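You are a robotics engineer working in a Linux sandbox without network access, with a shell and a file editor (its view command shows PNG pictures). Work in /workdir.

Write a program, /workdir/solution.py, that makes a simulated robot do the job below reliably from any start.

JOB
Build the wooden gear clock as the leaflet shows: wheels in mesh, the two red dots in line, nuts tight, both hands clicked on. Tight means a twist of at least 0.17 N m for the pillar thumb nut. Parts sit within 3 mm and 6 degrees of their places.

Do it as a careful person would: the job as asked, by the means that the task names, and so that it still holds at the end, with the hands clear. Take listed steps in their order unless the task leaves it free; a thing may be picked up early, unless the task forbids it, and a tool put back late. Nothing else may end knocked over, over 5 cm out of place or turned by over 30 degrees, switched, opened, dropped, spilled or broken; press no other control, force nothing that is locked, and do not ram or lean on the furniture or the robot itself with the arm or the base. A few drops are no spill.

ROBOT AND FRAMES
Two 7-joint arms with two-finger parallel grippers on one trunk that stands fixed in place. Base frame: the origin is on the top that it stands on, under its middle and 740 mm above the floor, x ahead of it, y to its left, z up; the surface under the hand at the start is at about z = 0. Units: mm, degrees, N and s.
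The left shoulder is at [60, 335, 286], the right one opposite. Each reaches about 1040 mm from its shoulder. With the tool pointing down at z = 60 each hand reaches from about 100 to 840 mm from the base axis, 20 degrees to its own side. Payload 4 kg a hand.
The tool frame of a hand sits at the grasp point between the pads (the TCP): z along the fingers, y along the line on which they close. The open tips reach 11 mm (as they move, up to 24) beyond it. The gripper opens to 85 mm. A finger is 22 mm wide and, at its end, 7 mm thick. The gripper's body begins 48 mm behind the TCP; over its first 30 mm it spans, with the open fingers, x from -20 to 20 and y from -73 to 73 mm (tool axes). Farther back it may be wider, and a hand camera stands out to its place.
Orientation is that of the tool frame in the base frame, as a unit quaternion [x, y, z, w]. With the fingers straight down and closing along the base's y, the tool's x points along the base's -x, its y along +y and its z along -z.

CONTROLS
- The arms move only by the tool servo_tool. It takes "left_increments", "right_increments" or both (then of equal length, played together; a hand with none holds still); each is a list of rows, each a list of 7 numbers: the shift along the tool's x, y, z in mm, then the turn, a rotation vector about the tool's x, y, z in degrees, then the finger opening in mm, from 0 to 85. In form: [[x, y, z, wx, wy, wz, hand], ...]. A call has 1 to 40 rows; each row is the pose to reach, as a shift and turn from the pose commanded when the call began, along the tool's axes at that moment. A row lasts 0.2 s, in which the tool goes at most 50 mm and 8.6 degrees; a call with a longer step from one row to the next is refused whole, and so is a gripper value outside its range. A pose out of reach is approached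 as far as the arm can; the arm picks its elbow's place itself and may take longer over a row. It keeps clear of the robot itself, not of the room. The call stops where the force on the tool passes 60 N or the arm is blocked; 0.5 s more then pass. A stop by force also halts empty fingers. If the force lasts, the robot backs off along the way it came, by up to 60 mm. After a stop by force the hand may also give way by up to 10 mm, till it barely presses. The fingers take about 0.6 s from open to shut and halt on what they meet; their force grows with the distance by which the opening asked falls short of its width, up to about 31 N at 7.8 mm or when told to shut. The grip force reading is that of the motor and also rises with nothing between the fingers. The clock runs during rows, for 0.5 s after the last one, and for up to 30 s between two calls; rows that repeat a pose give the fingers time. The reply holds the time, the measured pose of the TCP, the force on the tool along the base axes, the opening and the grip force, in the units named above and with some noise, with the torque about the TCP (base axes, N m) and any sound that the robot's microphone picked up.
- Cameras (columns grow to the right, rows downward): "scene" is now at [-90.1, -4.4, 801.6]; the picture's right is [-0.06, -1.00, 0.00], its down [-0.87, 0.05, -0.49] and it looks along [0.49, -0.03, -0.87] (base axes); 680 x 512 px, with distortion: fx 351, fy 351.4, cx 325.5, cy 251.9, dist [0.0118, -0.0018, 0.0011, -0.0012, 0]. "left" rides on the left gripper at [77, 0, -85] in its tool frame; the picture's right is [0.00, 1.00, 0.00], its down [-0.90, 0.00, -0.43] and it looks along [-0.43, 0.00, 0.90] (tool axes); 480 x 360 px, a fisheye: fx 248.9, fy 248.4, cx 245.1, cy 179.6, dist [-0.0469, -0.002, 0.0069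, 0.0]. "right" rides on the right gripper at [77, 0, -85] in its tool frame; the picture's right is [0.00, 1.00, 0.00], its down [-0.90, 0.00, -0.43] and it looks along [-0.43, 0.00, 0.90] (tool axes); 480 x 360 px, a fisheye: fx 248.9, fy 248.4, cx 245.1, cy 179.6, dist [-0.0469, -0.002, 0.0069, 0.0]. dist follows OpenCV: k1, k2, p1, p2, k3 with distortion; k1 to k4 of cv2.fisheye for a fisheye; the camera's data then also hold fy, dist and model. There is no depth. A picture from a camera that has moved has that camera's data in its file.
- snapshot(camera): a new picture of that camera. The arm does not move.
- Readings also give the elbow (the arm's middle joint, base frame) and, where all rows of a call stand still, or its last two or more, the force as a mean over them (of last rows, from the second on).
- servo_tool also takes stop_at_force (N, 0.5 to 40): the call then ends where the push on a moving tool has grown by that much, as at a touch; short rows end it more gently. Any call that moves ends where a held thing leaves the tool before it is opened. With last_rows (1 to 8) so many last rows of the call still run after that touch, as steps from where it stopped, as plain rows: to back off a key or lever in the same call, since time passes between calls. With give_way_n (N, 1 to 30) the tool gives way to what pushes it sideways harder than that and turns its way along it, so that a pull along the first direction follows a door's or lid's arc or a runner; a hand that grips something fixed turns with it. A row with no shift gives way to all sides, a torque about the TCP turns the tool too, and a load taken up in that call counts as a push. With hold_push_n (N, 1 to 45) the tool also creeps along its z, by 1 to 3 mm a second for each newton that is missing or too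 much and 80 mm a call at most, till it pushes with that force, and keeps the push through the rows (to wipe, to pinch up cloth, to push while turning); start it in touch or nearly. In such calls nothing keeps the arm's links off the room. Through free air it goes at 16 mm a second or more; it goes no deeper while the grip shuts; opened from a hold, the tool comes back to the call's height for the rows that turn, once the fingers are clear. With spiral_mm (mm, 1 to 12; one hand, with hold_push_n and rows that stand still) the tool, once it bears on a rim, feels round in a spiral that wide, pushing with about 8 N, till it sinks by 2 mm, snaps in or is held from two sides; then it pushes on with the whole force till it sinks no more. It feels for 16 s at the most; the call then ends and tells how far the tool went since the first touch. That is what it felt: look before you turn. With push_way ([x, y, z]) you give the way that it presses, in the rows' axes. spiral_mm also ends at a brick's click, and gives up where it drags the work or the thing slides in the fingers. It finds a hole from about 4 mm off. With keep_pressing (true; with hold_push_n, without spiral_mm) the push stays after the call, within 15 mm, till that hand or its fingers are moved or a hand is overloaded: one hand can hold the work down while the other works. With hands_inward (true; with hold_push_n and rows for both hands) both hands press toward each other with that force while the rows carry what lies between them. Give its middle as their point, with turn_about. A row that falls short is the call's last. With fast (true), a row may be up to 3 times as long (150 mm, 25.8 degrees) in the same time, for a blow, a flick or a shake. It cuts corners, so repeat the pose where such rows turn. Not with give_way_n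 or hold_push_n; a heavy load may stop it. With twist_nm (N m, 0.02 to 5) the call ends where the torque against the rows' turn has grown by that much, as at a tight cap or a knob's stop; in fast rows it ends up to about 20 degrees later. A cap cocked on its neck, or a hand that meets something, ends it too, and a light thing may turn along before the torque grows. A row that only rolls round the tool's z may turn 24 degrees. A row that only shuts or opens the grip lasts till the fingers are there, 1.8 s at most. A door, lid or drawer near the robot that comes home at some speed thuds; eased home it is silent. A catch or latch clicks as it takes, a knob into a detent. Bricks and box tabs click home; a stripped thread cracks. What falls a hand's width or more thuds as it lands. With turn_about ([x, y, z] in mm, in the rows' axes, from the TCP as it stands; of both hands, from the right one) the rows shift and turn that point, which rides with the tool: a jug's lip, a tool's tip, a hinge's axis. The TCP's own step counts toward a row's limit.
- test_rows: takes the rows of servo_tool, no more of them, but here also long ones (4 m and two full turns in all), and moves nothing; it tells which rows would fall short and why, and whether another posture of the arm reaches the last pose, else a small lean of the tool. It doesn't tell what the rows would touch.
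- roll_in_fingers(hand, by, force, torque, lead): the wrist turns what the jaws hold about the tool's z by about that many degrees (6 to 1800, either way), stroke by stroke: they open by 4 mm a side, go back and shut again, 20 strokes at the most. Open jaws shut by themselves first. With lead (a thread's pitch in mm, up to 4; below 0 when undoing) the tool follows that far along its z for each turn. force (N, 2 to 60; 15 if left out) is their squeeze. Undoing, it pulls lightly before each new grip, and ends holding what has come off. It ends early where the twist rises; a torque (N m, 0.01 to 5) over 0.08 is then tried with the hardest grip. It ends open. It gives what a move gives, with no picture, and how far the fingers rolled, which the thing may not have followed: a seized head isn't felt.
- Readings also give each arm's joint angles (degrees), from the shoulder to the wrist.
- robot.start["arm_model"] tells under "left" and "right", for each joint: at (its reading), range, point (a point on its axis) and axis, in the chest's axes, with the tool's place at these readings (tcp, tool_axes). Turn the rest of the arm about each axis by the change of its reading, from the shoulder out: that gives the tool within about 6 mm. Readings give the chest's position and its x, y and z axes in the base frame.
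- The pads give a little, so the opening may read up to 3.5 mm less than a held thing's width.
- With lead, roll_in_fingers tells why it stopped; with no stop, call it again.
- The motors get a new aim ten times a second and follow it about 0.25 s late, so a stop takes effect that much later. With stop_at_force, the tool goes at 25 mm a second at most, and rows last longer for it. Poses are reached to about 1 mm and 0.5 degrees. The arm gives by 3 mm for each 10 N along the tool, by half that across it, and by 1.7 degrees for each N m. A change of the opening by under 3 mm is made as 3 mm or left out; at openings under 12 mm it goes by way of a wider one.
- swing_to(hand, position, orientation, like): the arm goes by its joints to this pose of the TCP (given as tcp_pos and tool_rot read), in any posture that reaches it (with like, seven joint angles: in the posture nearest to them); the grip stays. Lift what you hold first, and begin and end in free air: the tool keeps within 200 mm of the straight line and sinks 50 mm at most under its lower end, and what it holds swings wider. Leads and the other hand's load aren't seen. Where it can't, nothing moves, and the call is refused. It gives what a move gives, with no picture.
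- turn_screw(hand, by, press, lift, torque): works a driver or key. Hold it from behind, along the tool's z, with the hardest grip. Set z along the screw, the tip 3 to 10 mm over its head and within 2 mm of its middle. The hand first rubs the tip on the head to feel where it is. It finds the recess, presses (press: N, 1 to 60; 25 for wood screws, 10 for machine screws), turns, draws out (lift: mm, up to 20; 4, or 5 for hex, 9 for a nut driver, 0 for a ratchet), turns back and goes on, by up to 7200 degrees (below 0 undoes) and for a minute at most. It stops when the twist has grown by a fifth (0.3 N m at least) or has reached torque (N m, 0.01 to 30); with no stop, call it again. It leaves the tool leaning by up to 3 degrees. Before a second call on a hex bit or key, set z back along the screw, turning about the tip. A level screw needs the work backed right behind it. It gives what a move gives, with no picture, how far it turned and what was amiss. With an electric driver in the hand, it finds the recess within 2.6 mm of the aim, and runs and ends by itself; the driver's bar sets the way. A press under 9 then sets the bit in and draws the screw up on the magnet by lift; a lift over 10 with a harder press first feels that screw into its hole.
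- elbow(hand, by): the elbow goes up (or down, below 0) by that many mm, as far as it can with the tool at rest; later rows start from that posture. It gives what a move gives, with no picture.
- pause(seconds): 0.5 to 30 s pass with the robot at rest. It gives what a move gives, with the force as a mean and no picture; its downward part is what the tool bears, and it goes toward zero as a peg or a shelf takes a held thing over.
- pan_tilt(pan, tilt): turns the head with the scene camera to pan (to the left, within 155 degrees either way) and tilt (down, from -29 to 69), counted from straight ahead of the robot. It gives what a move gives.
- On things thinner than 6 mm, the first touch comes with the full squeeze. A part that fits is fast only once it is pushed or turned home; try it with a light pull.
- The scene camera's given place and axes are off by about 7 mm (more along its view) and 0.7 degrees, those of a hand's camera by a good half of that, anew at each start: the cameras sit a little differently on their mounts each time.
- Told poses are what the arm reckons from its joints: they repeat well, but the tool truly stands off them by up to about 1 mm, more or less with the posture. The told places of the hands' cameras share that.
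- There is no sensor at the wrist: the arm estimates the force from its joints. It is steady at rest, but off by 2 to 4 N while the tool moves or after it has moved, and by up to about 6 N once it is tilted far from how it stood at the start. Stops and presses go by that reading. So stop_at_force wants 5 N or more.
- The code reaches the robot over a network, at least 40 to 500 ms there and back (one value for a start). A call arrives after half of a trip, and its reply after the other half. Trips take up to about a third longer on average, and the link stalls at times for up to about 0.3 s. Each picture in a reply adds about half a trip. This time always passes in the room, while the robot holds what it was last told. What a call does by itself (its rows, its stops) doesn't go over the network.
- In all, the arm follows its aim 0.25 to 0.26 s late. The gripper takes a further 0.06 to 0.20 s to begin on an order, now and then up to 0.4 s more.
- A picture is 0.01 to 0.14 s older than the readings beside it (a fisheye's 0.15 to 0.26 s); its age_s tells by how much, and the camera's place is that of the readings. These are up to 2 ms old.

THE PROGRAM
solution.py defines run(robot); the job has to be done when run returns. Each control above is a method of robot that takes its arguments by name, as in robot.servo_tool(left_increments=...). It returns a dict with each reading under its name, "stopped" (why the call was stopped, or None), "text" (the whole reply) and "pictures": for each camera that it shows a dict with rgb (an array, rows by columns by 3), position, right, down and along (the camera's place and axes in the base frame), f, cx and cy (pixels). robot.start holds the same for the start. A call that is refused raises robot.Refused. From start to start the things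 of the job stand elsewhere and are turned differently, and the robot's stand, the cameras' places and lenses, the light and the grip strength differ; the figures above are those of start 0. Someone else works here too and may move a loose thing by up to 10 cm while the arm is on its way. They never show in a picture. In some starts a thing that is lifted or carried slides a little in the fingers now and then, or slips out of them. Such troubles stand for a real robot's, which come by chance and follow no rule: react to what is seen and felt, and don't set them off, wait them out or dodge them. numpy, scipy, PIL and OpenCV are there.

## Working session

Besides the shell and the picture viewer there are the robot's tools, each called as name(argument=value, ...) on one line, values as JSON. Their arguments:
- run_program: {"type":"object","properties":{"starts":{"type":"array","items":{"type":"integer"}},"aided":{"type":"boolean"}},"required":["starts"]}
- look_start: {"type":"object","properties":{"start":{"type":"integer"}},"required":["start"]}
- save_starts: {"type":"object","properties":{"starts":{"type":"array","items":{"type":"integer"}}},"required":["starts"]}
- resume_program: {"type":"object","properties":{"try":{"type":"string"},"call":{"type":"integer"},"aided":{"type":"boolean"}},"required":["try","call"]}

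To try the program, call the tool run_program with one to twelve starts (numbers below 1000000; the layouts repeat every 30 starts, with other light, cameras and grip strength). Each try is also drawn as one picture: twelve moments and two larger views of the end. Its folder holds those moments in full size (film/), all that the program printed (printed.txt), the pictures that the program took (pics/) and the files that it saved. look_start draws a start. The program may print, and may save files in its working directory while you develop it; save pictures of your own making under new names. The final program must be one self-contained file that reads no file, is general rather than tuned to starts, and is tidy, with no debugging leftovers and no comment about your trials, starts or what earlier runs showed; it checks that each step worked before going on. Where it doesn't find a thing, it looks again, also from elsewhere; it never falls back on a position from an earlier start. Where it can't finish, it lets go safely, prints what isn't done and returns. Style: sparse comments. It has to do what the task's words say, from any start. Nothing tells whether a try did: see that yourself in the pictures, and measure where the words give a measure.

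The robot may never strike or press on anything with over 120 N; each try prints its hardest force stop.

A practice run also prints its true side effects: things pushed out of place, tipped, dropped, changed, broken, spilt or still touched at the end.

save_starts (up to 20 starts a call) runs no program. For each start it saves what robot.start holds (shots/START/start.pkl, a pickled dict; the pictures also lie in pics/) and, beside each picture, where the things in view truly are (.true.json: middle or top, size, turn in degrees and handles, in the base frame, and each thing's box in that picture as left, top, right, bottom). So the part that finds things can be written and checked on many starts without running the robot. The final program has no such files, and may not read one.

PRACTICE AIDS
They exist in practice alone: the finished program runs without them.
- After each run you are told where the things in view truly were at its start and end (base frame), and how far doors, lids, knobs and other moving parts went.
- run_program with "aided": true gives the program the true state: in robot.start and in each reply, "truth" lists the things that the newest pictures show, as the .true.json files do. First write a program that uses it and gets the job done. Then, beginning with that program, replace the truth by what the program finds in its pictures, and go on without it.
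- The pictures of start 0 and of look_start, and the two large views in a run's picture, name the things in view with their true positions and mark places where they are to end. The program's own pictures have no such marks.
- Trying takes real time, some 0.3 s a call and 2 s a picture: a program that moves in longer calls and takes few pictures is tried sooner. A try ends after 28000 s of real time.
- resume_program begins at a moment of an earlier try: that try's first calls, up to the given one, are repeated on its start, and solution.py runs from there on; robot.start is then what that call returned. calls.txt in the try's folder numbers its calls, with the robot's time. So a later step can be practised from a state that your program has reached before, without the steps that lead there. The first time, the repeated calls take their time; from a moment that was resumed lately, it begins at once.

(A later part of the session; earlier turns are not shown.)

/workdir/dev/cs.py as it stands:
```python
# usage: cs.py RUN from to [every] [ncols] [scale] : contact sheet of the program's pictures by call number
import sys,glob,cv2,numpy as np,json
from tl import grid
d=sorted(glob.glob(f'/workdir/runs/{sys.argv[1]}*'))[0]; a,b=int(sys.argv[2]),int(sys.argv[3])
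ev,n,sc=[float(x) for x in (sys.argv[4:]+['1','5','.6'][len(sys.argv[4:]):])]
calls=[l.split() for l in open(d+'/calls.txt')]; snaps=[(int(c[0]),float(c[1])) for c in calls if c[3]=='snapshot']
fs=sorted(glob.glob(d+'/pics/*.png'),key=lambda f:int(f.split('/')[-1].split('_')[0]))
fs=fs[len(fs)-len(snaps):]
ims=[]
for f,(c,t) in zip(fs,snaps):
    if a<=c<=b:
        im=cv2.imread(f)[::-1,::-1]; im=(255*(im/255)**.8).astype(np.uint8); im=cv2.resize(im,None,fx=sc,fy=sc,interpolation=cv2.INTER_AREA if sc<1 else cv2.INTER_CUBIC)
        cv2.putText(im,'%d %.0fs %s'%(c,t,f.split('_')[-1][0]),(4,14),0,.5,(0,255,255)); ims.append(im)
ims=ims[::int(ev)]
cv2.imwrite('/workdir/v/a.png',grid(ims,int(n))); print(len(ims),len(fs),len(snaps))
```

```bash
cd /workdir/dev; cat task.py | sed -n 1,470p
```

```text
# ---------------------------------------------------------------- the job

@dataclass(eq=False)
class Seat(Part):
    """A part where it belongs, in the frame of the plate."""
    depth: float = 0.   # how far it slides from the first touch to its seat; 0 for a mere rest
    period: float = 0.  # the turn after which it fits again; 0 if it fits anyhow
    mate: Shape = None  # the pinion that it has to mesh with


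def seat_of(shape, spot, z, spin=0., **traits):
    return Seat(shape, at_height(spot, z), turn(UP * spin), **traits)


CENTRE = np.zeros(3)
CANNON_SEAT = seat_of(CANNON, CENTRE, 33, depth=34)
HOUR_SEAT = seat_of(HOUR_WHEEL, CENTRE, 42, depth=43, period=360 / 32, mate=PINION)
SEATS = [CANNON_SEAT,
         seat_of(PIN, HOLE, 23, depth=8),
         seat_of(MINUTE_WHEEL, HOLE, 33, depth=25.5, period=360 / 30, mate=CANNON),
         HOUR_SEAT,
         *[seat_of(PILLAR, stud, 31, depth=38.5) for stud in STUDS],
         seat_of(RING, CENTRE, 55, depth=14.5, period=360),
         *[seat_of(NUT, stud, 66.5, depth=3.1) for stud in STUDS],
         seat_of(SHORT_HAND, CENTRE, 72, 55, depth=5, period=360),
         seat_of(LONG_HAND, CENTRE, 80, -60, depth=5, period=360)]
BAYS = (15., 255.)
THREAD = 6 * 360.  # how far a nut turns from the tip of its stud till it meets the ring
TIGHT = .25
DRAG = 25.
ATTEMPTS = 13


@dataclass
class Plan:
    cost: float
    part: Part
    pose: Pose
    target: Seat


def overlap(a, b):
    """Whether the two finds claim the same place; one pointer may also be mistaken for the other."""
    if a.shape is b.shape:
        twins = apart(a.middle, b.middle) < 1.5 * a.shape.radius
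    else:
        twins = {a.shape, b.shape} == set(POINTERS) and apart(a.pos, b.pos) < 14 and abs(wrap(a.spin - b.spin)) < 15
    return twins or a.holds(b.middle) or b.holds(a.middle)


def on_seat(goal, picture):
    """The best fit of a part anywhere on its way down to the goal."""
    shape, pictures = goal.shape, [picture]
    part = Part(shape, goal.pos + UP * goal.depth / 2, goal.axes)
    part = replace(slide(core(part), pictures, goal.depth / 2 + 7, .5, ways=UP[None]), shape=shape)
    if shape.period:
        part = spun(part, pictures, reach=40 if shape in POINTERS else 180)
    lean = 2 * (shape.radius > 40)
    part = rated(refine(part, pictures, (.3, .3, 2, lean, lean, 2)), pictures)
    cocked = settle_leaning(part, pictures) if lean else part
    return cocked if cocked.score > part.score + .15 else part


def carrying_height(held):
    return max(SAFE_HEIGHT, 100 + math.hypot(held.pos[0], held.pos[2]))


class Job:
    def __init__(self, robot):
        self.robot = robot
        self.hands = Hand(robot, 'left'), Hand(robot, 'right')
        self.hand = self.hands[0]
        self.plate = None
        self.levels = {}
        self.todo = list(SEATS)
        self.built = []
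        self.loose = []
        self.last_seen = None
        self.origins = {}    # where each kind of part was first taken from
        self.way_back = None
        self.failed_grips = []
        self.barred = []     # the hands that have found no way to the part where it lies
        self.misses = 0      # tries in a row at gripping it
        self.drags = []      # the headings along which it has been dragged
        self.set_downs = 0
        self.dropped = False
        self.vain_presses = 0
        self.jammed = False  # whether the pointer has been pressed in vain where it sits
        self.wound = False   # whether the nut has been turned since it was put on its stud

    @property
    def clock(self):
        """The plate with all that has been put on it."""
        return replace(self.plate, shape=joined(self.built))

    @property
    def upside_down(self):
        """A pointer looks the same from both sides, but clicks on only the right way up."""
        return self.vain_presses > (1 if self.dropped else 3)

    def goal(self, seat):
        return seat.carried(self.plate.pos, self.plate.axes)

    def others(self, part):
        near = [other for other in self.loose if apart(other.pos, part.pos) < 180 and other.score > .3]
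        return [self.clock] + [other for other in near if other is not part and not overlap(other, part)]

    def is_another(self, find):
        return any(overlap(find, part) for part in self.loose if part.shape is not find.shape and part.score > .45)

    def use(self, hand):
        """Makes way for this hand, and takes heights as its arm reckons them."""
        self.hand = hand
        self.hands[hand is self.hands[0]].park()
        if hand.side in self.levels:
            self.plate = replace(self.plate, pos=at_height(self.plate.pos, self.levels[hand.side]))

    # ------------------------------------------------------------ finding things

    def sweep(self, hand, x=300., distance=310., ys=(430, 290, 150, 10, -130)):
        self.use(hand)
        pictures = []
        for y in ys:
            with suppress(OutOfReach):
                pictures.append(hand.view(np.array([x, hand.sign * y, 20.]), distance, 0, hand.sign * 90))
        return pictures

    def find_plate(self, pictures):
        hand = self.hand
        for x in (300., 200., 400., None):
            found = standing(joined(self.built), pictures, [hand.load] if hand.held else []) if pictures else []
            log('plate?', [(p.pos, p.spin, p.score) for p in found[:2]])  #DBG
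            for plate in best_first(found):
                if plate.score > SURE and marks_match(plate, nearest_views(pictures, plate.middle)) > .2:
                    self.plate = upright(PLATE, at_height(plate.pos, self.levels.get(hand.side, plate.pos[2])), plate.spin)
                    return
            pictures = self.sweep(hand, x, ys=(150, 10, -130)) if x else ()
        raise Trouble('the back plate is not to be seen')

    def track_plate(self, picture, others=(), spot=None):
        """Fits the whole clock to the picture, and then the edges round the spot; False if it is not there."""
        pictures = [picture]
        shifted = slide(self.clock, pictures, 6, 1, others)
        clock, turned = [refine(guess, pictures, (3, 3, 0, 0, 0, 2), others, reaches=(5, 3, 2, 1.5))
                         for guess in (shifted, spun(shifted, pictures, others, reach=16))]
        clock = turned if turned.score > clock.score + .03 else clock
        log('   plate', clock.pos - self.plate.pos, wrap(clock.spin - self.plate.spin), clock.score, err(clock))  #DBG
        if clock.score < SURE:
            return False
        if spot is not None:
            near = replace(clock, shape=around(clock.shape, spot))
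            near = refine(near, pictures, (.7, .7, 0, 0, 0, 0), others, reaches=(2, 1.5))
            log('   near', near.pos - clock.pos, near.score); show('seat', picture, [near], others, near.point(at_height(spot, 50)))  #DBG
            clock = near if near.score > .3 else clock
        self.plate = replace(clock, shape=PLATE)
        return True

    def calibrate(self, hand):
        """Sweeps this side of the table and learns how the camera sits on the hand."""
        for _ in range(3):
            pictures = self.sweep(hand)
            for picture in pictures:
                hand.mount = np.zeros(6)
                if seat_camera(picture) > .65:
                    break
            self.find_plate(pictures)
            top = self.plate.point(PLATE_TOP * UP)
            views = [hand.view(top, 215, 12, bearing(top - hand.shoulder) + hand.sign * way, lean)
                     for way, lean in ((130, 0), (220, 0), (130, 10), (45, -20))]
            views += nearest_views(pictures, top, 2)
            plate = refine(self.plate, views, [5, 5, 5, .3, .3, 3], reaches=(7, 5, 3, 2, 1.5, 1.5), mount_slack=MOUNT_SLACK)
            log('calibrated', hand.side, hand.mount, plate.pos, plate.spin, plate.tilt, [match(plate, [view])[0] for view in views], err(plate))  #DBG
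            if all(match(plate, [view])[0] > SURE for view in views):
                self.plate = upright(PLATE, plate.pos, plate.spin)
                self.levels[hand.side] = plate.pos[2]
                return pictures
        raise Trouble(f'the {hand.side} camera does not agree with the arm')

    def lacking(self, shape, least=0.):
        return sum(seat.shape is shape for seat in self.todo) - sum(p.shape is shape and p.score > least for p in self.loose)

    def take_stock(self, sweeps, shapes):
        """Adds what the pictures show of these shapes to the loose parts; gives the less likely finds."""
        found = list(self.loose)
        for search in (standing, fallen):
            others = [self.clock] + [part for part in self.loose if part.score > .45]
            for shape in shapes:
                if search is standing or self.lacking(shape, .45) > 0:
                    self.robot.pause(seconds=.5)  # keeps the link from falling silent during a long search
                    finds = [part for pictures in sweeps if pictures for part in search(shape, pictures, others)]
                    found += [part for part in finds if not self.is_another(part)]
            self.loose, spare = [], []
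            for part in best_first(found):
                if part.score > .25 and not any(overlap(part, other) for other in [self.clock, *self.loose]):
                    (self.loose if self.lacking(part.shape) > 0 else spare).append(part)
        for part in [p for p in self.loose + spare[:3] if p.shape in shapes]: log('   stock' if part in self.loose else '   spare', part.shape.name, part.middle, part.tilt, part.score, err(part))  #DBG
        return spare

    def survey(self):
        for hand in self.hands:
            hand.park()
        sweeps = [self.calibrate(hand) for hand in self.hands]
        self.take_stock(sweeps, list(dict.fromkeys(seat.shape for seat in self.todo)))

    def guesses(self, shape):
        """Places where a part of this shape may be, looking further and further for it."""
        def known():
            return best_first(part for part in self.loose if part.shape is shape)

        def seen_in(pictures):
            spare = self.take_stock([pictures], [shape])
            return known() + [part for part in spare if part.shape is shape][:1]

        yield from known()
        spot = at_height(self.plate.pos if self.last_seen is None else self.last_seen, 20)
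        hands = sorted(self.hands, key=lambda hand: apart(spot, hand.shoulder) - 200 * (hand is self.hand))
        self.use(hands[0])
        with suppress(OutOfReach):
            pictures = [hands[0].view(spot, 250, slant) for slant in (-5, 22)]
            yield from seen_in(pictures)
            if not shape.tint:
                self.use(hands[0])
                spot = at_height(spot, 48)
                propped = leaning(shape, pictures[:1] + hands[0].views_round(spot, 230), spot, 65, [self.clock])
                log('   propped', propped.middle, propped.tilt, propped.score, err(propped))  #DBG
                if propped.score > .2 and not self.is_another(propped):
                    yield propped
        for x, distance, ys in ((300., 310., (430, 290, 150, 10)), (170., 230., (520, 410, 300, 190, 80, -30)),
                                (400., 230., (520, 410, 300, 190, 80, -30))):
            for hand in hands:
                yield from seen_in(self.sweep(hand, x, distance, ys))

    def inspect(self, hand, guess):
        """The best fit of the part in close pictures of where it is thought to be, and the first of them."""
        self.use(hand)
        shape, others = guess.shape, self.others(guess)
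        distance, slants = (260, (4, 18)) if shape is RING else (180, (-3, 27))
        pictures = [hand.view(guess.middle, distance, slant) for slant in slants]
        fits = [level_or_leaning(guess, pictures, others)]
        if shape.tint and (fits[0].score < PLAIN or not guess.stands):
            fits.append(lying(shape, pictures, guess.middle, pictures[0].eye, others))
        if max(fit.score for fit in fits) < PLAIN:
            about = [level_or_leaning(fit, pictures, others) for fit in standing(shape, pictures, others)[:3]]
            about += fallen(shape, pictures, others + [fit for fit in fits + about if fit.score > SURE])
            fits += [fit for fit in about if not (overlap(fit, self.clock) or self.is_another(fit))]
        part = max(fits, key=lambda fit: fit.score)
        if not shape.tint and (part.score < .46 or max(part.tilt, guess.tilt) > 12):
            views = pictures[:1] + hand.views_round(guess.middle, distance)
            propped = leaning(shape, views, guess.middle, 25, others)
            views = facing(propped, views)[:3]
            propped = settle_leaning(propped, views, others)
            fits.append(propped)  #DBG
            part = propped if propped.score > rated(part, views, others).score + .04 else part
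        if shape in POINTERS and not self.misses:
            part = on_floor(part, pictures, self.plate.pos[2], others)
        if guess.oriented and overlap(part, guess) and abs(part.axes[:, 2] @ guess.axes[:, 2]) > .7:
            part = replace(part if part.axes[:, 2] @ guess.axes[:, 2] > 0 else part.upended(), oriented=True)
        log('inspected', hand.side, part.shape.name, part.pos, part.tilt, part.spin, part.score, [f.score for f in fits], err(part))  #DBG
        for picture in pictures: show('inspect', picture, [part], others, prior=guess)  #DBG
        return part, pictures[0]

    def find(self, seat):
        """A close look at a part for this seat, with the hand that is best placed to take it."""
        for guess in self.guesses(seat.shape):
            for _ in range(3):
                hand = min(self.hands, key=lambda hand: self.effort(hand, guess, seat))
                self.loose = [other for other in self.loose if not (other.shape is seat.shape and overlap(other, guess))]
                try:
                    part, picture = self.inspect(hand, guess)
                except OutOfReach:
                    break
                if max(part.score, guess.score) > SURE:
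                    self.last_seen = (part if part.score > SURE else guess).middle
                if part.score < .3:
                    break
                if apart(part.middle, guess.middle) < 25 and part.stands == guess.stands:
                    if part.score < SURE:
                        break
                    return part, picture
                guess = part
        raise Missing('it is not to be seen')

    # ------------------------------------------------------------ planning

    def room(self, pose, parts, spare=SPARE):
        return clearance(pose, pose.width + spare, parts, self.plate.pos[0] + 170)

    def rests(self, shape):
        """Flat places between the studs where a part can be set down and gripped anew."""
        if shape is RING:
            return []
        radius, z = (92.5, RING_TOP) if any(part.shape is RING for part in self.built) else (80, PLATE_TOP)
        period = 360 if shape.period == 360 else 0
        return [seat_of(shape, heading(bay) * radius, z, bay + side, period=period)
                for bay in BAYS for side in ((90, -90) if period else (0,))]

    def turnings(self, shape):
        """Rests for a part on its side, turned so that it can be stood up from there."""
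        rests, options = self.rests(shape), []
        for rest, angle in product(rests, range(0, 360, 30)):
            laid = Seat(shape, rest.pos, turn(UP * angle) @ turn([0, shape.lying_tilt, 0]), oriented=True, period=360)
            laid = laid.moved(rest.pos - at_height(laid.middle, laid.bottom))
            costs = [plan.cost for hand in self.hands for plan in self.grips(hand, self.goal(laid), rests)]
            options += [(min(costs), laid)] if costs else []
        return [laid for _, laid in sorted(options, key=lambda option: option[0])]

    def topplings(self, shape, hand):
        """Poses of a pointer on its tip, turned past upright, in the middle of the emptied wheel rack; for the nearer hand."""
        length, poses = shape.edges[:, 0].max(), []
        spot = at_height((self.origins[MINUTE_WHEEL] + self.origins[CANNON]) / 2, BOARD_TOP)
        for way in range(0, 360, 15) if hand.sign * spot[1] >= 0 else ():
            axes = turn(UP * way) @ turn([0, 112, 0])
            poses.append(Seat(shape, spot - heading(way) * length / 2 - axes @ [length, 0, 3], axes, period=360))
        return [pose.within(self.plate.pos, self.plate.axes) for pose in poses]

    def rests_for_toppling(self, shape):
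        """Rests from which a pointer can be taken to be toppled, with another one first each time."""
        ways = [(hand, poses) for hand in self.hands if (poses := self.topplings(shape, hand))]
        rests = self.rests(shape)
        rests = [rest for rest in rests if any(self.grips(hand, self.goal(rest), poses) for hand, poses in ways)] or rests
        first = self.set_downs % len(rests)
        return rests[first:] + rests[:first]

    def placings(self, hand, held, seat):
        """Tool poses that seat the held part, those that need little turning first."""
        goal = self.goal(seat)
        others = self.others(goal)
        for swing in [0] if seat.period == 360 else sorted(range(-180, 180, 15), key=abs):
            pose = pose_for(held, goal, hand.yaw + swing, seat.period)
            if pose.pitch > (25 if seat.depth else 62) or pose.pitch < (-25 if seat.depth else -68):
                return
            pose.yaw = hand.turned_for(pose.pos, pose.yaw)
            places = pose.pos, peek_place(pose, carrying_height(held))
            if all(hand.reaches(place, pose.yaw + play, pose.pitch) for place in places for play in (-8, 8)):
                lift, width = 0 if seat.depth else 4.5, seat.shape.grip[0] if seat.stands else 2 * seat.shape.radius
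                if self.room(replace(pose, pos=pose.pos + UP * lift, width=width), others) > max(2., lift):
                    yield pose

    def grips(self, hand, part, targets, picture=None):
        """The best plan, or with a picture the best few, by which this hand takes the part to one of the targets."""
        others, plans = self.others(part), []
        laying = not targets[0].stands
        ways = [(cost, twin, pose) for twin in either_way_up(part) for cost, pose in grips_on(twin, laying)]
        if part.shape is PIN and laying:
            ways += [(cost, part, pose) for cost, pose in flange_grips(part)]
        if part.shape in POINTERS and not (laying or targets[0].depth):
            ways += [(cost, part, pose) for cost, pose in arm_grips(part)]
            ways += [(cost + 20 * lift, part, replace(pose, pos=pose.pos + lift * UP))
                     for cost, _, pose in ways for lift in (1.5, 3.5, 5.5)]
        wary = bool(picture and self.failed_grips)
        if wary and part.stands and part.shape.tint:
            ways += [(cost + 10, part, off_centre(pose, part, aside))
                     for cost, _, pose in ways for aside in (-5.5, 5.5) if abs(pose.pitch) < 20]
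        if wary:
            ways = [(cost + 100 * math.sqrt(clutter(twin, finger_tips(pose), picture)), twin, pose) for cost, twin, pose in ways]
        for cost, twin, pose in sorted(ways, key=lambda way: way[0]):
            if len(plans) >= (40 if picture else 1):
                break
            pose.yaw = hand.turned_for(pose.pos, pose.yaw)
            if not all(hand.reaches(pose.pos + UP * lift, pose.yaw, pose.pitch, pose.roll) for lift in (0, 50)):
                continue
            room, held = self.room(pose, others), in_grip(twin, pose.pos, pose.axes)
            target = room > 1 and next((target for target in targets if any(self.placings(hand, held, target))), None)
            if not target:
                continue
            cost += abs(pose.yaw - hand.yaw) / 25 + 3 * max(0., 5 - room) + .4 * max(0., pose.pitch)
            cost += sum(18 * (abs(wrap(yaw - pose.yaw, 180)) < 25) + 25 * (abs(wrap(yaw - pose.yaw)) < 4)
                        for side, yaw in self.failed_grips if side == hand.side)
            if picture:
                cost += 40 * clutter(twin, finger_tips(pose), picture)
                cost += 8 * (not hand.reaches(peek_place(pose, SAFE_HEIGHT), pose.yaw, pose.pitch, pose.roll))
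            plans.append(Plan(cost, twin, pose, target))
        return sorted(plans, key=lambda plan: plan.cost)

    def plans(self, hand, part, seat, picture=None):
        """Ways to the seat or to a rest, best first; a part on its side may first have to be turned on a rest."""
        def stages():
            if self.upside_down:
                yield self.topplings(part.shape, hand)
                yield self.rests_for_toppling(part.shape)
                yield self.rests(part.shape)
            elif not part.stands:
                yield self.rests(part.shape)
                yield self.turnings(part.shape)
            else:
                yield from ([seat], self.rests(part.shape))[::1 if part.tilt < 20 else -1]

        for rank, targets in enumerate(stages()):
            for plan in self.grips(hand, part, targets, picture) if targets else ():
                yield replace(plan, cost=plan.cost + (350 if self.upside_down else 120) * rank)

    def effort(self, hand, part, seat):
        cost = next((plan.cost for plan in self.plans(hand, part, seat)), 900)
        cost += 30 * sum(side == hand.side for side, _ in self.failed_grips) + 1000 * self.barred.count(hand)
        cost += 300 * any(apart(part.pos, other.shoulder) < 100 for other in self.hands if other is not hand)
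        return cost + apart(part.pos, hand.shoulder) / 12

    # ------------------------------------------------------------ taking and setting down

    def take(self, part, seat, picture):
        """Grips and lifts the part; gives the seat or rest that it is to go to."""
        hand = self.hand
        self.misses += 1
        for plan in self.plans(hand, part, seat, picture):
            pose = plan.pose
            way = pose.yaw, pose.pitch, SAFE_HEIGHT, pose.roll
            if hand.can_travel(pose.pos, *way):
                break
        else:
            self.loose.append(part)
            self.barred.append(hand)
            raise Trouble(f'the {hand.side} hand cannot get at it')
        log('grip', hand.side, plan.cost, pose.pos, pose.yaw, pose.pitch, pose.roll, pose.width, 'to seat' if plan.target is seat else 'to rest T%.0f' % plan.target.tilt)  #DBG
        part, width, others, pictures = plan.part, pose.width, self.others(part), []
        peek, hover = peek_place(pose, SAFE_HEIGHT), pose.backed_off(35)
        can_peek = hand.reaches(peek, pose.yaw, pose.pitch, pose.roll) and hand.can_travel(peek, *way)
        for place in (peek, hover) if can_peek else (hover,):
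            hand.travel(place, *way, gap=width + SPARE)
            pictures.append(hand.look())
        seen = slide(part, pictures, 2, 1, others, np.eye(3)[:2 + (can_peek and not part.grounded)])
        slack = 2, 2, 0 if part.grounded else 2 if can_peek else .3, 0, 0, 1
        seen = rated(refine(seen, pictures, slack, others), pictures, others)
        log('hover', seen.pos - part.pos, seen.score, err(seen)); [show('hover', p, [seen], others, prior=part) for p in pictures]  #DBG
        if rated(seen, pictures[-1:], others).score < .28:
            raise Trouble('it is no longer where it was')
        pose.pos = pose.pos + seen.pos - part.pos - UP * .8 * (part.grounded and plan.target.depth > 0)
        hand.line(pose.pos, pose.axes, step=4, stop_at_force=8)
        self.failed_grips.append((hand.side, pose.yaw))
        if hand.stopped and hand.pos[2] > pose.pos[2] + 4:
            raise Trouble('the fingers came down on something')
        hand.set_gap(max(0., width - 9))
        log('closed', hand.gap, hand.pos - pose.pos, hand.force, 'J', np.round(hand.joints).astype(int).tolist())  #DBG
        if abs(hand.gap - width) > 3.5:
            raise Trouble('the fingers did not close on it')
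        self.failed_grips.pop()
        self.misses, self.barred = 0, []
        self.origins.setdefault(part.shape, part.pos)
        hand.held, hand.held_gap, self.way_back = in_grip(seen, hand.pos, hand.axes), hand.gap, pose
        self.check_grip(hand.look(), fresh=True)
        hand.shift(UP * 25, step=5)
        return plan.target

    def crowding(self, part, way, picture):
        """How hemmed in the part would still be after it has been dragged along this heading."""
        others, shape, shift = self.others(part), part.shape, heading(way) * DRAG
        grips = sorted(grips_on(part.moved(shift)), key=lambda grip: grip[0])[:12]
        room = max((self.room(pose, others) for _, pose in grips), default=8.)
        ground = part.middle + 1.5 * shift + lattice(max(shape.radius, shape.height / 2) + 5, 3)
        spine = part.point(np.outer([.1, .5, .9], UP * shape.height)) + 6 * UP
        blocked = any(other.distance(spine + share * shift).min() < 6 for other in others for share in (.4, 1))
        return (80 * clutter(part, ground, picture) + 3 * max(0., 8 - room) + 50 * blocked + 10 * self.drags.count(way)
                - 6 * abs(heading(way) @ part.axes[:, 2]))

    def drag(self, part, picture):
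        """Draws a part that cannot be gripped toward open space, pressing on it with the shut finger tips."""
        others, shape = self.others(part), part.shape
        radius, z = shape.rims[0]
        top = part.point([0 if shape.tint else radius - 3, 0, z]) if part.stands else part.middle + UP * (shape.radius - 4)
        ways = sorted(range(0, 360, 30), key=lambda way: self.crowding(part, way, picture))[:4]
        log('   ways', [(way, round(self.crowding(part, way, picture))) for way in ways])  #DBG
        hands, self.misses = sorted(self.hands, key=lambda hand: hand is not self.hand), 0
        for pitch, way, hand, swing in product((0, 16, -16, 32, -32), ways, hands, range(0, 360, 45)):
            yaw = hand.turned_for(top, way + swing)
            axes = tool_axes(yaw, pitch)
            start = top - axes @ [11 * np.sign(pitch), 0, tip_reach(0)]
            end = start + heading(way) * DRAG
            if all(hand.reaches(p, yaw, pitch) and self.room(Pose(p, axes, yaw), others, 0) > 1 for p in (start, end)):
                self.use(hand)
                if hand.can_travel(start, yaw, pitch, SAFE_HEIGHT):
                    log('drag', hand.side, way, yaw, pitch, start)  #DBG
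```

```bash
cd /workdir/dev; cat task.py | sed -n 470,865p
```

```text
                    log('drag', hand.side, way, yaw, pitch, start)  #DBG
                    self.drags.append(way)
                    hand.travel(start + 15 * UP, yaw, pitch, SAFE_HEIGHT, gap=0.)
                    hand.shift(-UP * (15 + shape.radius), step=1.5, stop_at_force=5)
                    hand.line(at_height(end, hand.aim[0][2]), step=2.5, hold_push_n=5, push_way=(-UP @ axes).tolist())
                    log('dragged', hand.pos - end, hand.force, hand.stopped)  #DBG
                    self.let_go()
                    part, self.barred, self.failed_grips = part.moved(.7 * (end - start)), [], []
                    break
        self.loose.append(part)

    def check_grip(self, picture, fresh=False):
        """Follows how the part has rolled between the closing pads, and makes sure that it has not slid since."""
        hand, pictures = self.hand, [picture]
        part, wide = hand.load, hand.held.shape.radius > 40
        if not wide:
            offsets = np.arange(-12, 12.1, .5)
            scores = np.max([match(core(part), pictures, np.outer(offsets, hand.axes[:, 0]) + side * hand.axes[:, 1], .6)
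                             for side in (-.7, 0, .7)], axis=0)
            near = np.where(abs(offsets) <= (4.5 if fresh else 1.5), scores, 0)
            log('   offset', offsets[scores.argmax()], scores.max(), near.max(), scores[24])  #DBG
            if scores.max() > max(.28, 1.4 * near.max()):
                show('held', picture, [part], prior=part); log('   slid', err(part))  #DBG
                raise Trouble('it has slid in the fingers')
            if fresh and part.shape.tint and near.max() > max(SURE, 1.15 * scores[offsets == 0][0]):
                part = part.moved(offsets[near.argmax()] * hand.axes[:, 0])
        if part.shape.period and part.shape is not RING:
            part = spun(part, pictures, reach=24)
        fit = refine(part, pictures, (wide / 2, wide / 2, 0, wide, wide, 3), frame=hand.axes, reaches=(4, 3, 2, 1.5))
        log('in hand', hand.held.pos, (fit.pos - hand.load.pos) @ hand.axes, turn_vector(fit.axes @ hand.load.axes.T) @ hand.axes, fit.score, err(fit)); show('held', picture, [fit], prior=part)  #DBG
        if wide and fit.score < SURE:
            raise Trouble('it has slid in the fingers')
        hand.held = fit.within(hand.pos, hand.axes) if part.shape.period else part.within(hand.pos, hand.axes)

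    def way_to(self, seat, height):
        """A tool pose that seats the held part, and to which the arm can travel at this height."""
        hand = self.hand
        for pose in self.placings(hand, hand.held, seat):
            if all(hand.can_travel(p, pose.yaw, pose.pitch, height) for p in (peek_place(pose, height), pose.pos)):
                return pose
        self.failed_grips.append((hand.side, self.way_back.yaw))
        raise OutOfReach('it cannot be seated as it lies in the fingers')

    def carry(self, seat):
        """Brings the held part just over its seat or rest, with a look at the plate on the way; gives the pose there."""
        hand = self.hand
        for _ in range(3):
            height = carrying_height(hand.held)
            pose = self.way_to(seat, height)
            hand.travel(peek_place(pose, height), pose.yaw, pose.pitch, height)
            picture = hand.look()
            if seat.depth:
                self.check_grip(picture)
            if not self.track_plate(picture, [hand.load], seat.pos if seat.depth and seat.shape is not RING else None):
                self.find_plate([picture])
                continue
            pose = pose_for(hand.held, self.goal(seat), pose.yaw, seat.period)
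            if not hand.reaches(pose.pos, pose.yaw, pose.pitch):
                continue
            over = pose.pos + UP * (seat.depth + 4 if seat.depth else 14)
            hand.line(at_height(over, max(over[2], height)), pose.axes)
            hand.line(over, pose.axes, step=10)
            if not seat.depth:
                return pose
            picture, plate = hand.look(), self.plate
            self.check_grip(picture)
            if self.track_plate(picture, [hand.load]) and apart(plate.pos, self.plate.pos) < 3:
                self.plate = self.plate if seat.shape is RING else plate
                return pose_for(hand.held, self.goal(seat), pose.yaw, seat.period)
        raise Trouble('its seat cannot be made out')

    def insert(self, seat):
        """Lowers the held part onto its seat, and stirs it home where it catches."""
        def rise():
            log('   rise', hand.load.pos - goal.pos, hand.force, bool(hand.stopped))  #DBG
            return hand.load.pos[2] - goal.pos[2]

        hand, pose = self.hand, self.carry(seat)
        goal, self.wound, self.jammed = self.goal(seat), False, False
        hand.line(pose.pos + UP * (seat.depth + 3), pose.axes, step=5)
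        hand.line(pose.pos - UP * 2.5, step=1.3, stop_at_force=6)
        first, margin = rise(), 1.2 if seat.shape is NUT or hand.held.grounded else 2.5
        for radius in (1.2, 1.9, 2.6, 3.3):
            if (height := rise()) < max(margin, first - seat.depth + 1.1):
                return
            hand.stir(pose, 1.2 if height < seat.depth - 4 else radius, goal.pos, seat.period / 2 if seat.mate else 0)
        # A nut that seems a little high may have caught on its thread, and pulling it off would lift the clock.
        if rise() > (4.5 if seat.shape is NUT else seat.depth - 1.5) and not self.clicked:
            raise Trouble('it does not go onto its seat')

    def set_down(self, rest):
        hand, pose = self.hand, self.carry(rest)
        hand.line(pose.pos - 8 * UP, step=1.2, stop_at_force=5)
        log('set down', hand.load.pos - self.goal(rest).pos, hand.force, bool(hand.stopped), pose.yaw, pose.pitch)  #DBG
        goal = self.goal(rest)
        self.loose.append(Part(goal.shape, goal.pos, goal.axes, 1., hand.held.oriented))
        self.last_seen = goal.middle
        self.set_downs += 1
        self.let_go()

    def topple(self, toppling):
        """Stands the pointer on its tip and lets it tip over onto its other face."""
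        hand = self.hand
        height = carrying_height(hand.held) + toppling.shape.edges[:, 0].max()
        pose = self.way_to(toppling, height)
        hand.travel(pose.pos + 14 * UP, pose.yaw, pose.pitch, height)
        hand.line(pose.pos - 8 * UP, step=1.2, stop_at_force=5)
        log('toppling', hand.pos - pose.pos, hand.force, bool(hand.stopped), pose.yaw, pose.pitch)  #DBG
        self.vain_presses, self.dropped, self.last_seen = 0, True, self.goal(toppling).pos
        self.let_go()

    def let_go(self):
        """Opens the fingers a little and draws them up."""
        hand = self.hand
        if hand.opening < hand.gap + 3:
            hand.set_gap(min(85., hand.gap + SPARE))
        if hand.pos[2] < SAFE_HEIGHT + 8:
            hand.line(at_height(hand.aim[0], SAFE_HEIGHT + 12), step=12)

    def put_away(self):
        """Empties the hand: onto a rest, or else back where the part was taken from."""
        hand, pose, rests = self.hand, self.way_back, []
        if hand.held:
            taken = hand.held.carried(pose.pos, pose.axes)
            rests = self.rests(taken.shape) + ([] if taken.stands else self.turnings(taken.shape))
        for rest in rests:
            with suppress(Trouble):
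                if hand.held and any(self.placings(hand, hand.held, rest)):
                    return self.set_down(rest)
        with suppress(Trouble):
            if hand.held:
                hand.travel(pose.pos + 20 * UP, pose.yaw, pose.pitch, carrying_height(hand.held), pose.roll)
                hand.line(pose.pos - 6 * UP, step=1.5, stop_at_force=6)
                self.loose.append(replace(hand.load, score=1.))
        self.last_seen = hand.pos
        self.let_go()

    def bring(self, seat):
        """Puts a part onto the seat, by way of a rest where it has to be gripped anew."""
        for _ in range(6):
            part, picture = self.find(seat)
            if self.misses > 1 and (part.shape.tint or part.tilt < 20):
                self.drag(part, picture)
                continue
            try:
                target = self.take(part, seat, picture)
                if target.depth:
                    self.forget_sounds()
                    self.insert(seat)
                    self.last_seen = self.goal(seat).pos
                    return self.let_go()
                if self.upside_down and not target.stands:
                    self.topple(target)
                else:
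                    self.set_down(target)
                if not seat.depth:
                    return
            except Trouble as trouble:  #DBG
                log('   oops', trouble)  #DBG
                self.put_away()  #DBG
                raise  #DBG
            except Trouble:
                self.put_away()
                raise
        raise Trouble('no grip on it suits its seat')

    # ------------------------------------------------------------ checking and fastening

    def seated(self, seat):
        """The part as it sits on its seat, or None; in doubt it is looked at from other sides."""
        hand, shape, fits = self.hand, seat.shape, []
        angle = dict(distance=240, slant=12) if shape is RING else dict(distance=150, slant=30, lean=20 * (shape is NUT))
        for swing in (0, 70, -140):
            picture = hand.view(self.goal(seat).middle, yaw=hand.yaw + swing, **angle)
            if not self.track_plate(picture, [self.goal(seat)]):
                self.find_plate([picture])
                continue
            part = on_seat(self.goal(seat), picture)
            if shape is NUT and not self.wound and self.thread_left(part) < 2.5:
                # A nut that has slid down its stud unturned, or never tightens there, is upside down.
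                part = replace(part.upended(), oriented=True)
            fits.append(part)
            log('seated?', part.pos - self.goal(seat).pos, part.tilt, wrap(part.spin - self.goal(seat).spin), part.score, err(part)); show('seated', picture, [part])  #DBG
            if part.score > SURE and self.is_home(part, seat):
                return part
        fits = sorted((fit for fit in fits if fit.score > .25), key=lambda fit: fit.pos[2])
        return fits[len(fits) // 2] if fits else None

    def thread_left(self, nut):
        return nut.pos[2] - self.plate.pos[2] - RING_TOP

    def is_home(self, part, seat):
        goal = self.goal(seat)
        turned = seat.period == 360 and abs(wrap(part.spin - goal.spin)) > 6
        doubtful = seat.shape is RING and part.score < .62
        return part.pos[2] < goal.pos[2] + 3 and part.tilt < 3 and apart(part.pos, goal.pos) < 4 and not (turned or doubtful)

    def set_mesh(self, seat):
        """Chooses the wheel's turn so that its teeth drop between those of the pinion."""
        below = next(part for part in self.built if part.shape.drums is seat.mate.drums)
        for _ in range(3):
            pictures = [self.hand.view(self.goal(below).middle, 160, 8)]
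            if self.track_plate(pictures[0]):
                break
            self.find_plate(pictures)
        pinion = refine(slide(core(self.goal(below)), pictures, 2, 1), pictures, (2, 2, 0, 0, 0, 0))
        pinion = refine(spun(replace(pinion, shape=seat.mate), pictures), pictures, (.3, .3, 0, 0, 0, 3))
        log('mate', pinion.spin, pinion.score); show('mate', pictures[0], [pinion])  #DBG
        toward = bearing(seat.pos - below.pos)
        phase = (toward + self.plate.spin - pinion.spin) / seat.mate.period
        seat.axes = turn(UP * (toward + 180 - (.5 - phase) * seat.period))

    def reach_down(self, pos, gap):
        """Brings an upright hand to where its camera looks down on `pos`."""
        for hand in sorted(self.hands, key=lambda hand: hand is not self.hand):
            for way in (180, 150, 210, 120, 240):
                yaw = bearing(pos - hand.shoulder) + hand.sign * way
                peek = peek_place(Pose(pos, tool_axes(yaw), yaw), SAFE_HEIGHT + 10)
                if hand.reaches(pos, yaw, 0) and hand.reaches(peek, yaw, 0):
                    self.use(hand)
                    if hand.can_travel(peek, yaw, 0, SAFE_HEIGHT) and hand.can_travel(pos, yaw, 0, SAFE_HEIGHT):
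                        return hand.travel(peek, yaw, 0, SAFE_HEIGHT, gap=gap)
        raise OutOfReach('neither hand can get over it')

    def screw_down(self, seat, nut):
        """Runs the nut down till just short of the ring, and goes on in slow strokes till it is tight."""
        width = NUT.grip[0]
        to_go = 360 * (self.thread_left(nut) - 2) if self.wound else THREAD - 45
        self.reach_down(at_height(nut.pos, RING_TOP + 4.5 + tip_reach(width)), width + SPARE)
        hand = self.hand
        pictures = [hand.look()]
        nut = rated(refine(slide(nut, pictures, 4, 1), pictures, (2, 2, 0, 0, 0, 0)), pictures)
        log('nut', nut.pos, nut.score, err(nut)); show('nut', pictures[0], [nut])  #DBG
        if nut.score < .25:
            raise Trouble('it is no longer where it was')
        pos, tight = at_height(nut.pos, self.plate.pos[2] + RING_TOP + 4.5 + tip_reach(width)), False
        hand.line(at_height(pos, SAFE_HEIGHT))
        for _ in range(10):
            hand.line(pos, tool_axes(hand.yaw), step=4, gap=width + SPARE, stop_at_force=8)
            if hand.pos[2] > pos[2] + 4:
                break
            self.wound = True
            if to_go > 10:
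                reply = self.robot.roll_in_fingers(hand=hand.side, by=min(540., to_go), force=15, torque=TIGHT, lead=1.)
                hand.take_over(reply)
                to_go -= reply['fingers rolled']
                log('rolled', reply['fingers rolled'], hand.pos - pos, hand.gap, hand.stopped, nut_truth(self.robot, hand))  #DBG
                if not hand.stopped:
                    continue
            if tight := self.tighten(pos, nut):
                break
        else:
            self.wound = False
        self.let_go()
        nut = self.seated(seat)
        if not (tight and nut and self.thread_left(nut) < 3):
            raise Trouble('it has not screwed down tight')

    def tighten(self, pos, nut):
        """One slow stroke with the hardest grip; the nut is tight once its corners pry the jaws or the clock turns along."""
        hand, swings = self.hand, np.arange(-16., 4)
        yaws = bearing(pos - hand.shoulder) + hand.sign * 180 + np.arange(75., -76, -3)
        hand.travel(pos, yaws[0], 0, 0, gap=NUT.grip[0] + SPARE)
        if not self.track_plate(hand.look(), [nut]):
            self.let_go()
            raise Trouble('the clock is no longer where it was')
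        hand.set_gap(0)
        narrowest, clock, tight = hand.gap, self.clock, False
        for step in yaws[:48].reshape(-1, 3):
            before = hand.gap
            hand.play([(pos, tool_axes(yaw)) for yaw in step])
            # A sudden jump of the jaws is a loose nut skipping round, not a tight one prying them.
            narrowest, pictures = hand.gap if hand.gap > before + 1.4 else min(narrowest, hand.gap), [hand.look()]
            swing = max(swings, key=lambda angle: match(clock.swung(pos, angle), pictures, blur=1., others=[nut])[0])
            log('   wrench', step[-1] - yaws[0], hand.gap, swing, DBG['tq'].get(hand.side), nut_truth(None, hand))  #DBG
            if tight := hand.gap > narrowest + .9 or swing < -4:
                self.plate = self.plate.swung(pos, swing)
                break
        hand.set_gap(NUT.grip[0] + SPARE)
        return tight

    @property
    def clicked(self):
        return any(hand.clicked for hand in self.hands)

    def forget_sounds(self):
        for hand in self.hands:
            hand.sounds.clear()

    def click_on(self, seat, part):
        """Presses on the hub with the finger tips, harder and harder, until it snaps."""
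        gap = 2 * seat.shape.rims[1][0] + 2.5
        top = self.goal(seat).pos[2] + seat.shape.height + tip_reach(gap)
        self.reach_down(at_height(part.pos, top), gap)
        hand = self.hand
        if not self.track_plate(hand.look(), [part]):
            raise Trouble('the clock is no longer where it was')
        pos = at_height(self.goal(seat).pos, top)
        hand.line(pos + 14 * UP)
        hand.line(pos + 3 * UP, step=3, stop_at_force=8)
        for force in (14, 24, 38):
            hand.shift(-UP * (6 + .35 * force), step=1, stop_at_force=force)
            log('pressed', force, hand.pos - pos, hand.force, bool(hand.stopped), hand.sounds)  #DBG
            hand.line(at_height(hand.aim[0], top + 2))
            if self.clicked:
                break
        self.let_go()
        if not self.clicked:
            self.vain_presses, self.jammed = self.vain_presses + 1, True
            raise Trouble('it has not clicked on')

    # ------------------------------------------------------------ the steps

    def attempt(self, seat):
        if not seat.depth:
            return self.bring(seat)
        part = None if self.last_seen is None else self.seated(seat)
        if self.jammed or not (part and self.is_home(part, seat)):
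            self.loose += [replace(part, score=1.)] if part else []
            if seat.mate:
                self.set_mesh(seat)
            self.bring(seat)
            part = self.seated(seat)
        if not part:
            raise Trouble('it has not stayed on its seat')
        if not self.is_home(part, seat):
            raise Trouble('it has not gone home')
        if seat.shape is NUT:
            self.screw_down(seat, part)
        elif seat.shape in POINTERS and not self.clicked:
            self.click_on(seat, part)
        z = RING_TOP if seat.shape is NUT else seat.pos[2] - (seat.shape in POINTERS)
        self.built.append(upright(seat.shape, at_height(seat.pos, z), part.spin - self.plate.spin))

    def fit(self, seat):
        self.failed_grips, self.barred, self.drags = [], [], []
        self.misses, self.vain_presses, self.last_seen = 0, 0, None
        self.dropped = self.jammed = False
        self.forget_sounds()
        checkpoint(self)  #DBG
        patience = ATTEMPTS
        patience = MAX_TRIES  #DBG
        while True:
            try:
                return self.attempt(seat)
            except Trouble as trouble:
                log('TROUBLE', seat.shape.name, trouble)  #DBG
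                self.dropped |= isinstance(trouble, Dropped)
                patience -= 3 if isinstance(trouble, Missing) else 1
                if patience <= 0:
                    raise Trouble(f'{seat.shape.name}: {trouble}') from None
                if isinstance(trouble, OutOfReach):
                    with suppress(Trouble, self.robot.Refused):
                        self.hand.park()

    def check_hour_wheel(self):
        """Where the wheel has left its arbor, lays it aside, so that it and the cannon pinion are fitted anew."""
        goal = self.goal(HOUR_SEAT)
        pictures = [self.hand.view(goal.middle, 190, 8)]
        wheel = settle(replace(slide(core(goal), pictures, 36, 1.5), shape=HOUR_WHEEL), pictures)
        log('hour wheel', wheel.pos - goal.pos, wheel.score)  #DBG
        if wheel.score > PLAIN and apart(wheel.pos, goal.pos) > 10:
            self.built = [part for part in self.built if part.shape not in (CANNON, HOUR_WHEEL)]
            self.todo[:0] = replace(CANNON_SEAT, period=CANNON.period, mate=MINUTE_GEAR), HOUR_SEAT
            self.loose.append(wheel)
            self.fit(max(self.rests(HOUR_WHEEL), key=lambda rest: apart(self.goal(rest).pos, wheel.pos)))
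            self.loose.append(replace(upright(CANNON, wheel.pos + CANNON_SEAT.pos - HOUR_SEAT.pos), score=PLAIN))

    def build(self):
        while self.todo:
            if self.todo[0].shape is SHORT_HAND:
                with suppress(OutOfReach):
                    self.check_hour_wheel()
            self.fit(self.todo[0])
            log('DONE', self.todo[0].shape.name)  #DBG
            self.todo.pop(0)


def run(robot):
    robot = Spy(robot)  #DBG
    job = Job(robot)
    try:
        if not restore(job):  #DBG
            job.survey()
        job.build()
    except (Trouble, robot.Refused) as trouble:
        print(f'Stopped. {trouble}.')
    for move_clear in (job.put_away, *[hand.park for hand in job.hands]):
        try:
            move_clear()
        except (Trouble, robot.Refused) as trouble:
            print(f'Could not move clear: {trouble}.')
    if job.todo:
        print('Not fitted:', ', '.join(seat.shape.name for seat in job.todo) + '.')
    else:
        print('The clock is built.')
```

```bash
cd /workdir/dev; sed -n 470,590p ../runs/051_start235/calls.txt | awk '{printf "%s:%s:%s  ", $1,$2,substr($4,1,6)} END{print ""}'; python3 cs.py 051_start235 500 657 1 6 0.45; ls ../runs/051_start235/pics | tail -n 60 | grep png | tr '\n' ' '
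```

```text
470:781.1:servo_  471:824.1:roll_i  472:824.9:servo_  473:829.5:servo_  474:834.0:servo_  475:835.1:pause  476:835.2:snapsh  477:837.1:servo_  478:838.3:servo_  479:839.4:pause  480:839.5:snapsh  481:841.2:servo_  482:842.2:pause  483:842.3:snapsh  484:844.0:servo_  485:845.1:pause  486:845.2:snapsh  487:846.9:servo_  488:847.9:pause  489:848.0:snapsh  490:849.7:servo_  491:850.8:pause  492:850.9:snapsh  493:852.5:servo_  494:853.6:pause  495:853.7:snapsh  496:855.3:servo_  497:856.4:pause  498:856.5:snapsh  499:858.2:servo_  500:859.3:pause  501:859.4:snapsh  502:861.1:servo_  503:862.2:pause  504:862.2:snapsh  505:864.0:servo_  506:865.0:pause  507:865.1:snapsh  508:866.8:servo_  509:867.9:pause  510:868.0:snapsh  511:869.4:servo_  512:870.4:servo_  513:871.8:servo_  514:871.9:test_r  515:873.3:servo_  516:874.4:pause  517:874.5:snapsh  518:875.4:test_r  519:879.5:servo_  520:880.6:pause  521:880.7:snapsh  522:880.8:test_r  523:883.9:servo_  524:885.0:pause  525:885.1:snapsh  526:885.7:test_r  527:885.8:test_r  528:887.6:servo_  529:888.7:pause  530:888.8:snapsh  531:890.0:servo_  532:891.1:pause  533:891.2:snapsh  534:893.7:servo_  535:895.4:servo_  536:896.4:pause  537:896.5:snapsh  538:898.2:servo_  539:898.3:test_r  540:898.4:test_r  541:900.4:servo_  542:901.5:pause  543:901.5:snapsh  544:903.4:servo_  545:904.6:servo_  546:905.6:pause  547:905.7:snapsh  548:907.3:servo_  549:909.1:servo_  550:913.2:servo_  551:917.4:servo_  552:918.8:servo_  553:920.2:servo_  554:920.3:test_r  555:921.8:servo_  556:922.9:pause  557:923.0:snapsh  558:923.8:test_r  559:927.4:servo_  560:927.5:test_r  561:927.6:test_r  562:931.6:servo_  563:932.6:pause  564:932.7:snapsh  565:934.0:servo_  566:936.2:servo_  567:971.6:roll_i  568:972.5:servo_  569:1016.4:roll_i  570:1017.1:servo_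  571:1060.5:roll_i  572:1061.2:servo_  573:1104.2:roll_i  574:1104.9:servo_  575:1109.5:servo_  576:1114.1:servo_  577:1115.2:pause  578:1115.3:snapsh  579:1117.1:servo_  580:1118.3:servo_  581:1119.3:pause  582:1119.4:snapsh  583:1121.2:servo_  584:1122.2:pause  585:1122.3:snapsh  586:1124.2:servo_  587:1125.2:pause  588:1125.3:snapsh  589:1127.2:servo_  590:1128.3:pause  
33 137 137
557_right.png 564_right.png 568_right.png 572_right.png 577_right.png 580_right.png 584_right.png 590_right.png 594_right.png 605_right.png 612_left.png 628_left.png 633_left.png 636_left.png 639_left.png 642_left.png 645_left.png 648_left.png 651_left.png 654_left.png 657_left.png 660_left.png 663_left.png 672_left.png 678_right.png 682_right.png 687_right.png 691_right.png 695_right.png 703_right.png 
```

```bash
cd /workdir/dev; cat cs.py; ls ../runs/051_start235/pics | grep png | sort -n | tail -n 32 | tr '\n' ' '; head -c 600 ../runs/051_start235/calls.txt; ls ../runs/051_start235/film; cat ../runs/051_start235/pics/$(ls ../runs/051_start235/pics | grep json | sort -n | tail -n 1)
```

```text
# usage: cs.py RUN from to [every] [ncols] [scale] : contact sheet of the program's pictures by call number
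import sys,glob,cv2,numpy as np,json
from tl import grid
d=sorted(glob.glob(f'/workdir/runs/{sys.argv[1]}*'))[0]; a,b=int(sys.argv[2]),int(sys.argv[3])
ev,n,sc=[float(x) for x in (sys.argv[4:]+['1','5','.6'][len(sys.argv[4:]):])]
calls=[l.split() for l in open(d+'/calls.txt')]; snaps=[(int(c[0]),float(c[1])) for c in calls if c[3]=='snapshot']
fs=sorted(glob.glob(d+'/pics/*.png'),key=lambda f:int(f.split('/')[-1].split('_')[0]))
fs=fs[len(fs)-len(snaps):]
ims=[]
for f,(c,t) in zip(fs,snaps):
    if a<=c<=b:
        im=cv2.imread(f)[::-1,::-1]; im=(255*(im/255)**.8).astype(np.uint8); im=cv2.resize(im,None,fx=sc,fy=sc,interpolation=cv2.INTER_AREA if sc<1 else cv2.INTER_CUBIC)
        cv2.putText(im,'%d %.0fs %s'%(c,t,f.split('_')[-1][0]),(4,14),0,.5,(0,255,255)); ims.append(im)
ims=ims[::int(ev)]
cv2.imwrite('/workdir/v/a.png',grid(ims,int(n))); print(len(ims),len(fs),len(snaps))
550_right.png 553_right.png 557_right.png 564_right.png 568_right.png 572_right.png 577_right.png 580_right.png 584_right.png 590_right.png 594_right.png 605_right.png 612_left.png 628_left.png 633_left.png 636_left.png 639_left.png 642_left.png 645_left.png 648_left.png 651_left.png 654_left.png 657_left.png 660_left.png 663_left.png 672_left.png 678_right.png 682_right.png 687_right.png 691_right.png 695_right.png 703_right.png 1 0.1 s test_rows
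2 3.9 s servo_tool
3 4.0 s test_rows
4 5.4 s servo_tool
5 18.9 s swing_to
6 19.0 s test_rows
7 20.4 s servo_tool
8 21.5 s pause
9 21.6 s snapshot
10 21.7 s test_rows
11 23.3 s servo_tool
12 24.4 s pause
13 24.5 s snapshot
14 24.6 s test_rows
15 26.2 s servo_tool
16 27.3 s pause
17 27.4 s snapshot
18 27.5 s test_rows
19 29.1 s servo_tool
20 30.2 s pause
21 30.3 s snapshot
22 30.4 s test_rows
23 32.0 s servo_tool
24 33.1 s pause
25 33.2 s snapshot
26 35.4 s test_rows
27 37.0 s servo_tool
28 38.1 s pause
29 38.2 s snapshot
30 38.3 s test_rows
31 41.3 s servo_tool
32 42.4 s pause00_0s.png
01_41s.png
02_66s.png
03_107s.png
04_197s.png
05_270s.png
06_373s.png
07_466s.png
08_643s.png
09_917s.png
10_1060s.png
11_1211s.png
{"position": [193.4, -131.8, 172.8], "right": [-0.3866, -0.9223, -0.0004], "down": [-0.6008, 0.2515, 0.7588], "along": [-0.6997, 0.2936, -0.6513], "f": 248.9, "cx": 245.1, "cy": 179.6, "fy": 248.4, "dist": [-0.0469, -0.002, 0.0069, 0.0], "model": "fisheye", "age_s": 0.208}
```

```bash
cd /workdir/dev; python3 cs.py 051_start235 608 657 1 4 0.66; for f in $(ls ../runs/051_start235/pics | grep json | sort -n | tail -n 9); do echo $f $(cut -c1-160 ../runs/051_start235/pics/$f); done; grep -n swing_to ../runs/051_start23*/calls.txt
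```

```text
9 137 137
660_left.json {"position": [165.4, -263.8, 173.5], "right": [-1.0, 0.0093, 0.002], "down": [0.0092, 0.9023, 0.431], "along": [0.0023, 0.431, -0.9023], "f": 248.9, "cx": 245.1
663_left.json {"position": [154.0, -263.2, 173.4], "right": [-0.9859, 0.1675, -0.0001], "down": [0.1513, 0.8903, 0.4296], "along": [0.072, 0.4235, -0.903], "f": 248.9, "cx":
672_left.json {"position": [176.9, -310.6, 174.6], "right": [-0.9964, -0.0844, -0.0059], "down": [-0.0636, 0.7013, 0.7101], "along": [-0.0558, 0.7079, -0.7041], "f": 248.9, "
678_right.json {"position": [133.0, -487.2, 217.1], "right": [0.9663, -0.2574, 0.0026], "down": [-0.2485, -0.9304, 0.2696], "along": [-0.067, -0.2611, -0.963], "f": 248.9, "cx
682_right.json {"position": [152.2, -413.9, 226.8], "right": [0.9664, -0.2571, -0.0001], "down": [-0.2559, -0.9619, 0.0963], "along": [-0.0249, -0.093, -0.9954], "f": 248.9, "
687_right.json {"position": [203.6, -484.4, 167.5], "right": [-0.6099, -0.7925, -0.003], "down": [-0.5163, 0.3944, 0.7602], "along": [-0.6013, 0.4652, -0.6497], "f": 248.9, "c
691_right.json {"position": [228.3, -502.5, 110.7], "right": [-0.6095, -0.7928, -0.003], "down": [-0.5163, 0.3941, 0.7603], "along": [-0.6015, 0.465, -0.6496], "f": 248.9, "cx
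695_right.json {"position": [227.8, -502.8, 72.4], "right": [-0.6096, -0.7927, -0.0035], "down": [-0.5159, 0.3934, 0.761], "along": [-0.6018, 0.4657, -0.6488], "f": 248.9, "cx
703_right.json {"position": [193.4, -131.8, 172.8], "right": [-0.3866, -0.9223, -0.0004], "down": [-0.6008, 0.2515, 0.7588], "along": [-0.6997, 0.2936, -0.6513], "f": 248.9, "
../runs/051_start234/calls.txt:4:4 11.7 s swing_to
../runs/051_start234/calls.txt:42:42 53.8 s swing_to
../runs/051_start234/calls.txt:91:91 228.8 s swing_to
../runs/051_start234/calls.txt:699:699 1241.7 s swing_to
../runs/051_start235/calls.txt:5:5 18.9 s swing_to
../runs/051_start235/calls.txt:43:43 59.0 s swing_to
../runs/051_start235/calls.txt:91:91 233.3 s swing_to
../runs/051_start235/calls.txt:657:657 1211.3 s swing_to
../runs/051_start236/calls.txt:4:4 9.3 s swing_to
../runs/051_start236/calls.txt:90:90 252.0 s swing_to
../runs/051_start237/calls.txt:4:4 13.4 s swing_to
../runs/051_start237/calls.txt:90:90 263.0 s swing_to
../runs/051_start238/calls.txt:4:4 19.6 s swing_to
../runs/051_start239/calls.txt:4:4 9.8 s swing_to
../runs/051_start239/calls.txt:42:42 56.0 s swing_to
../runs/051_start239/calls.txt:90:90 233.9 s swing_to
```

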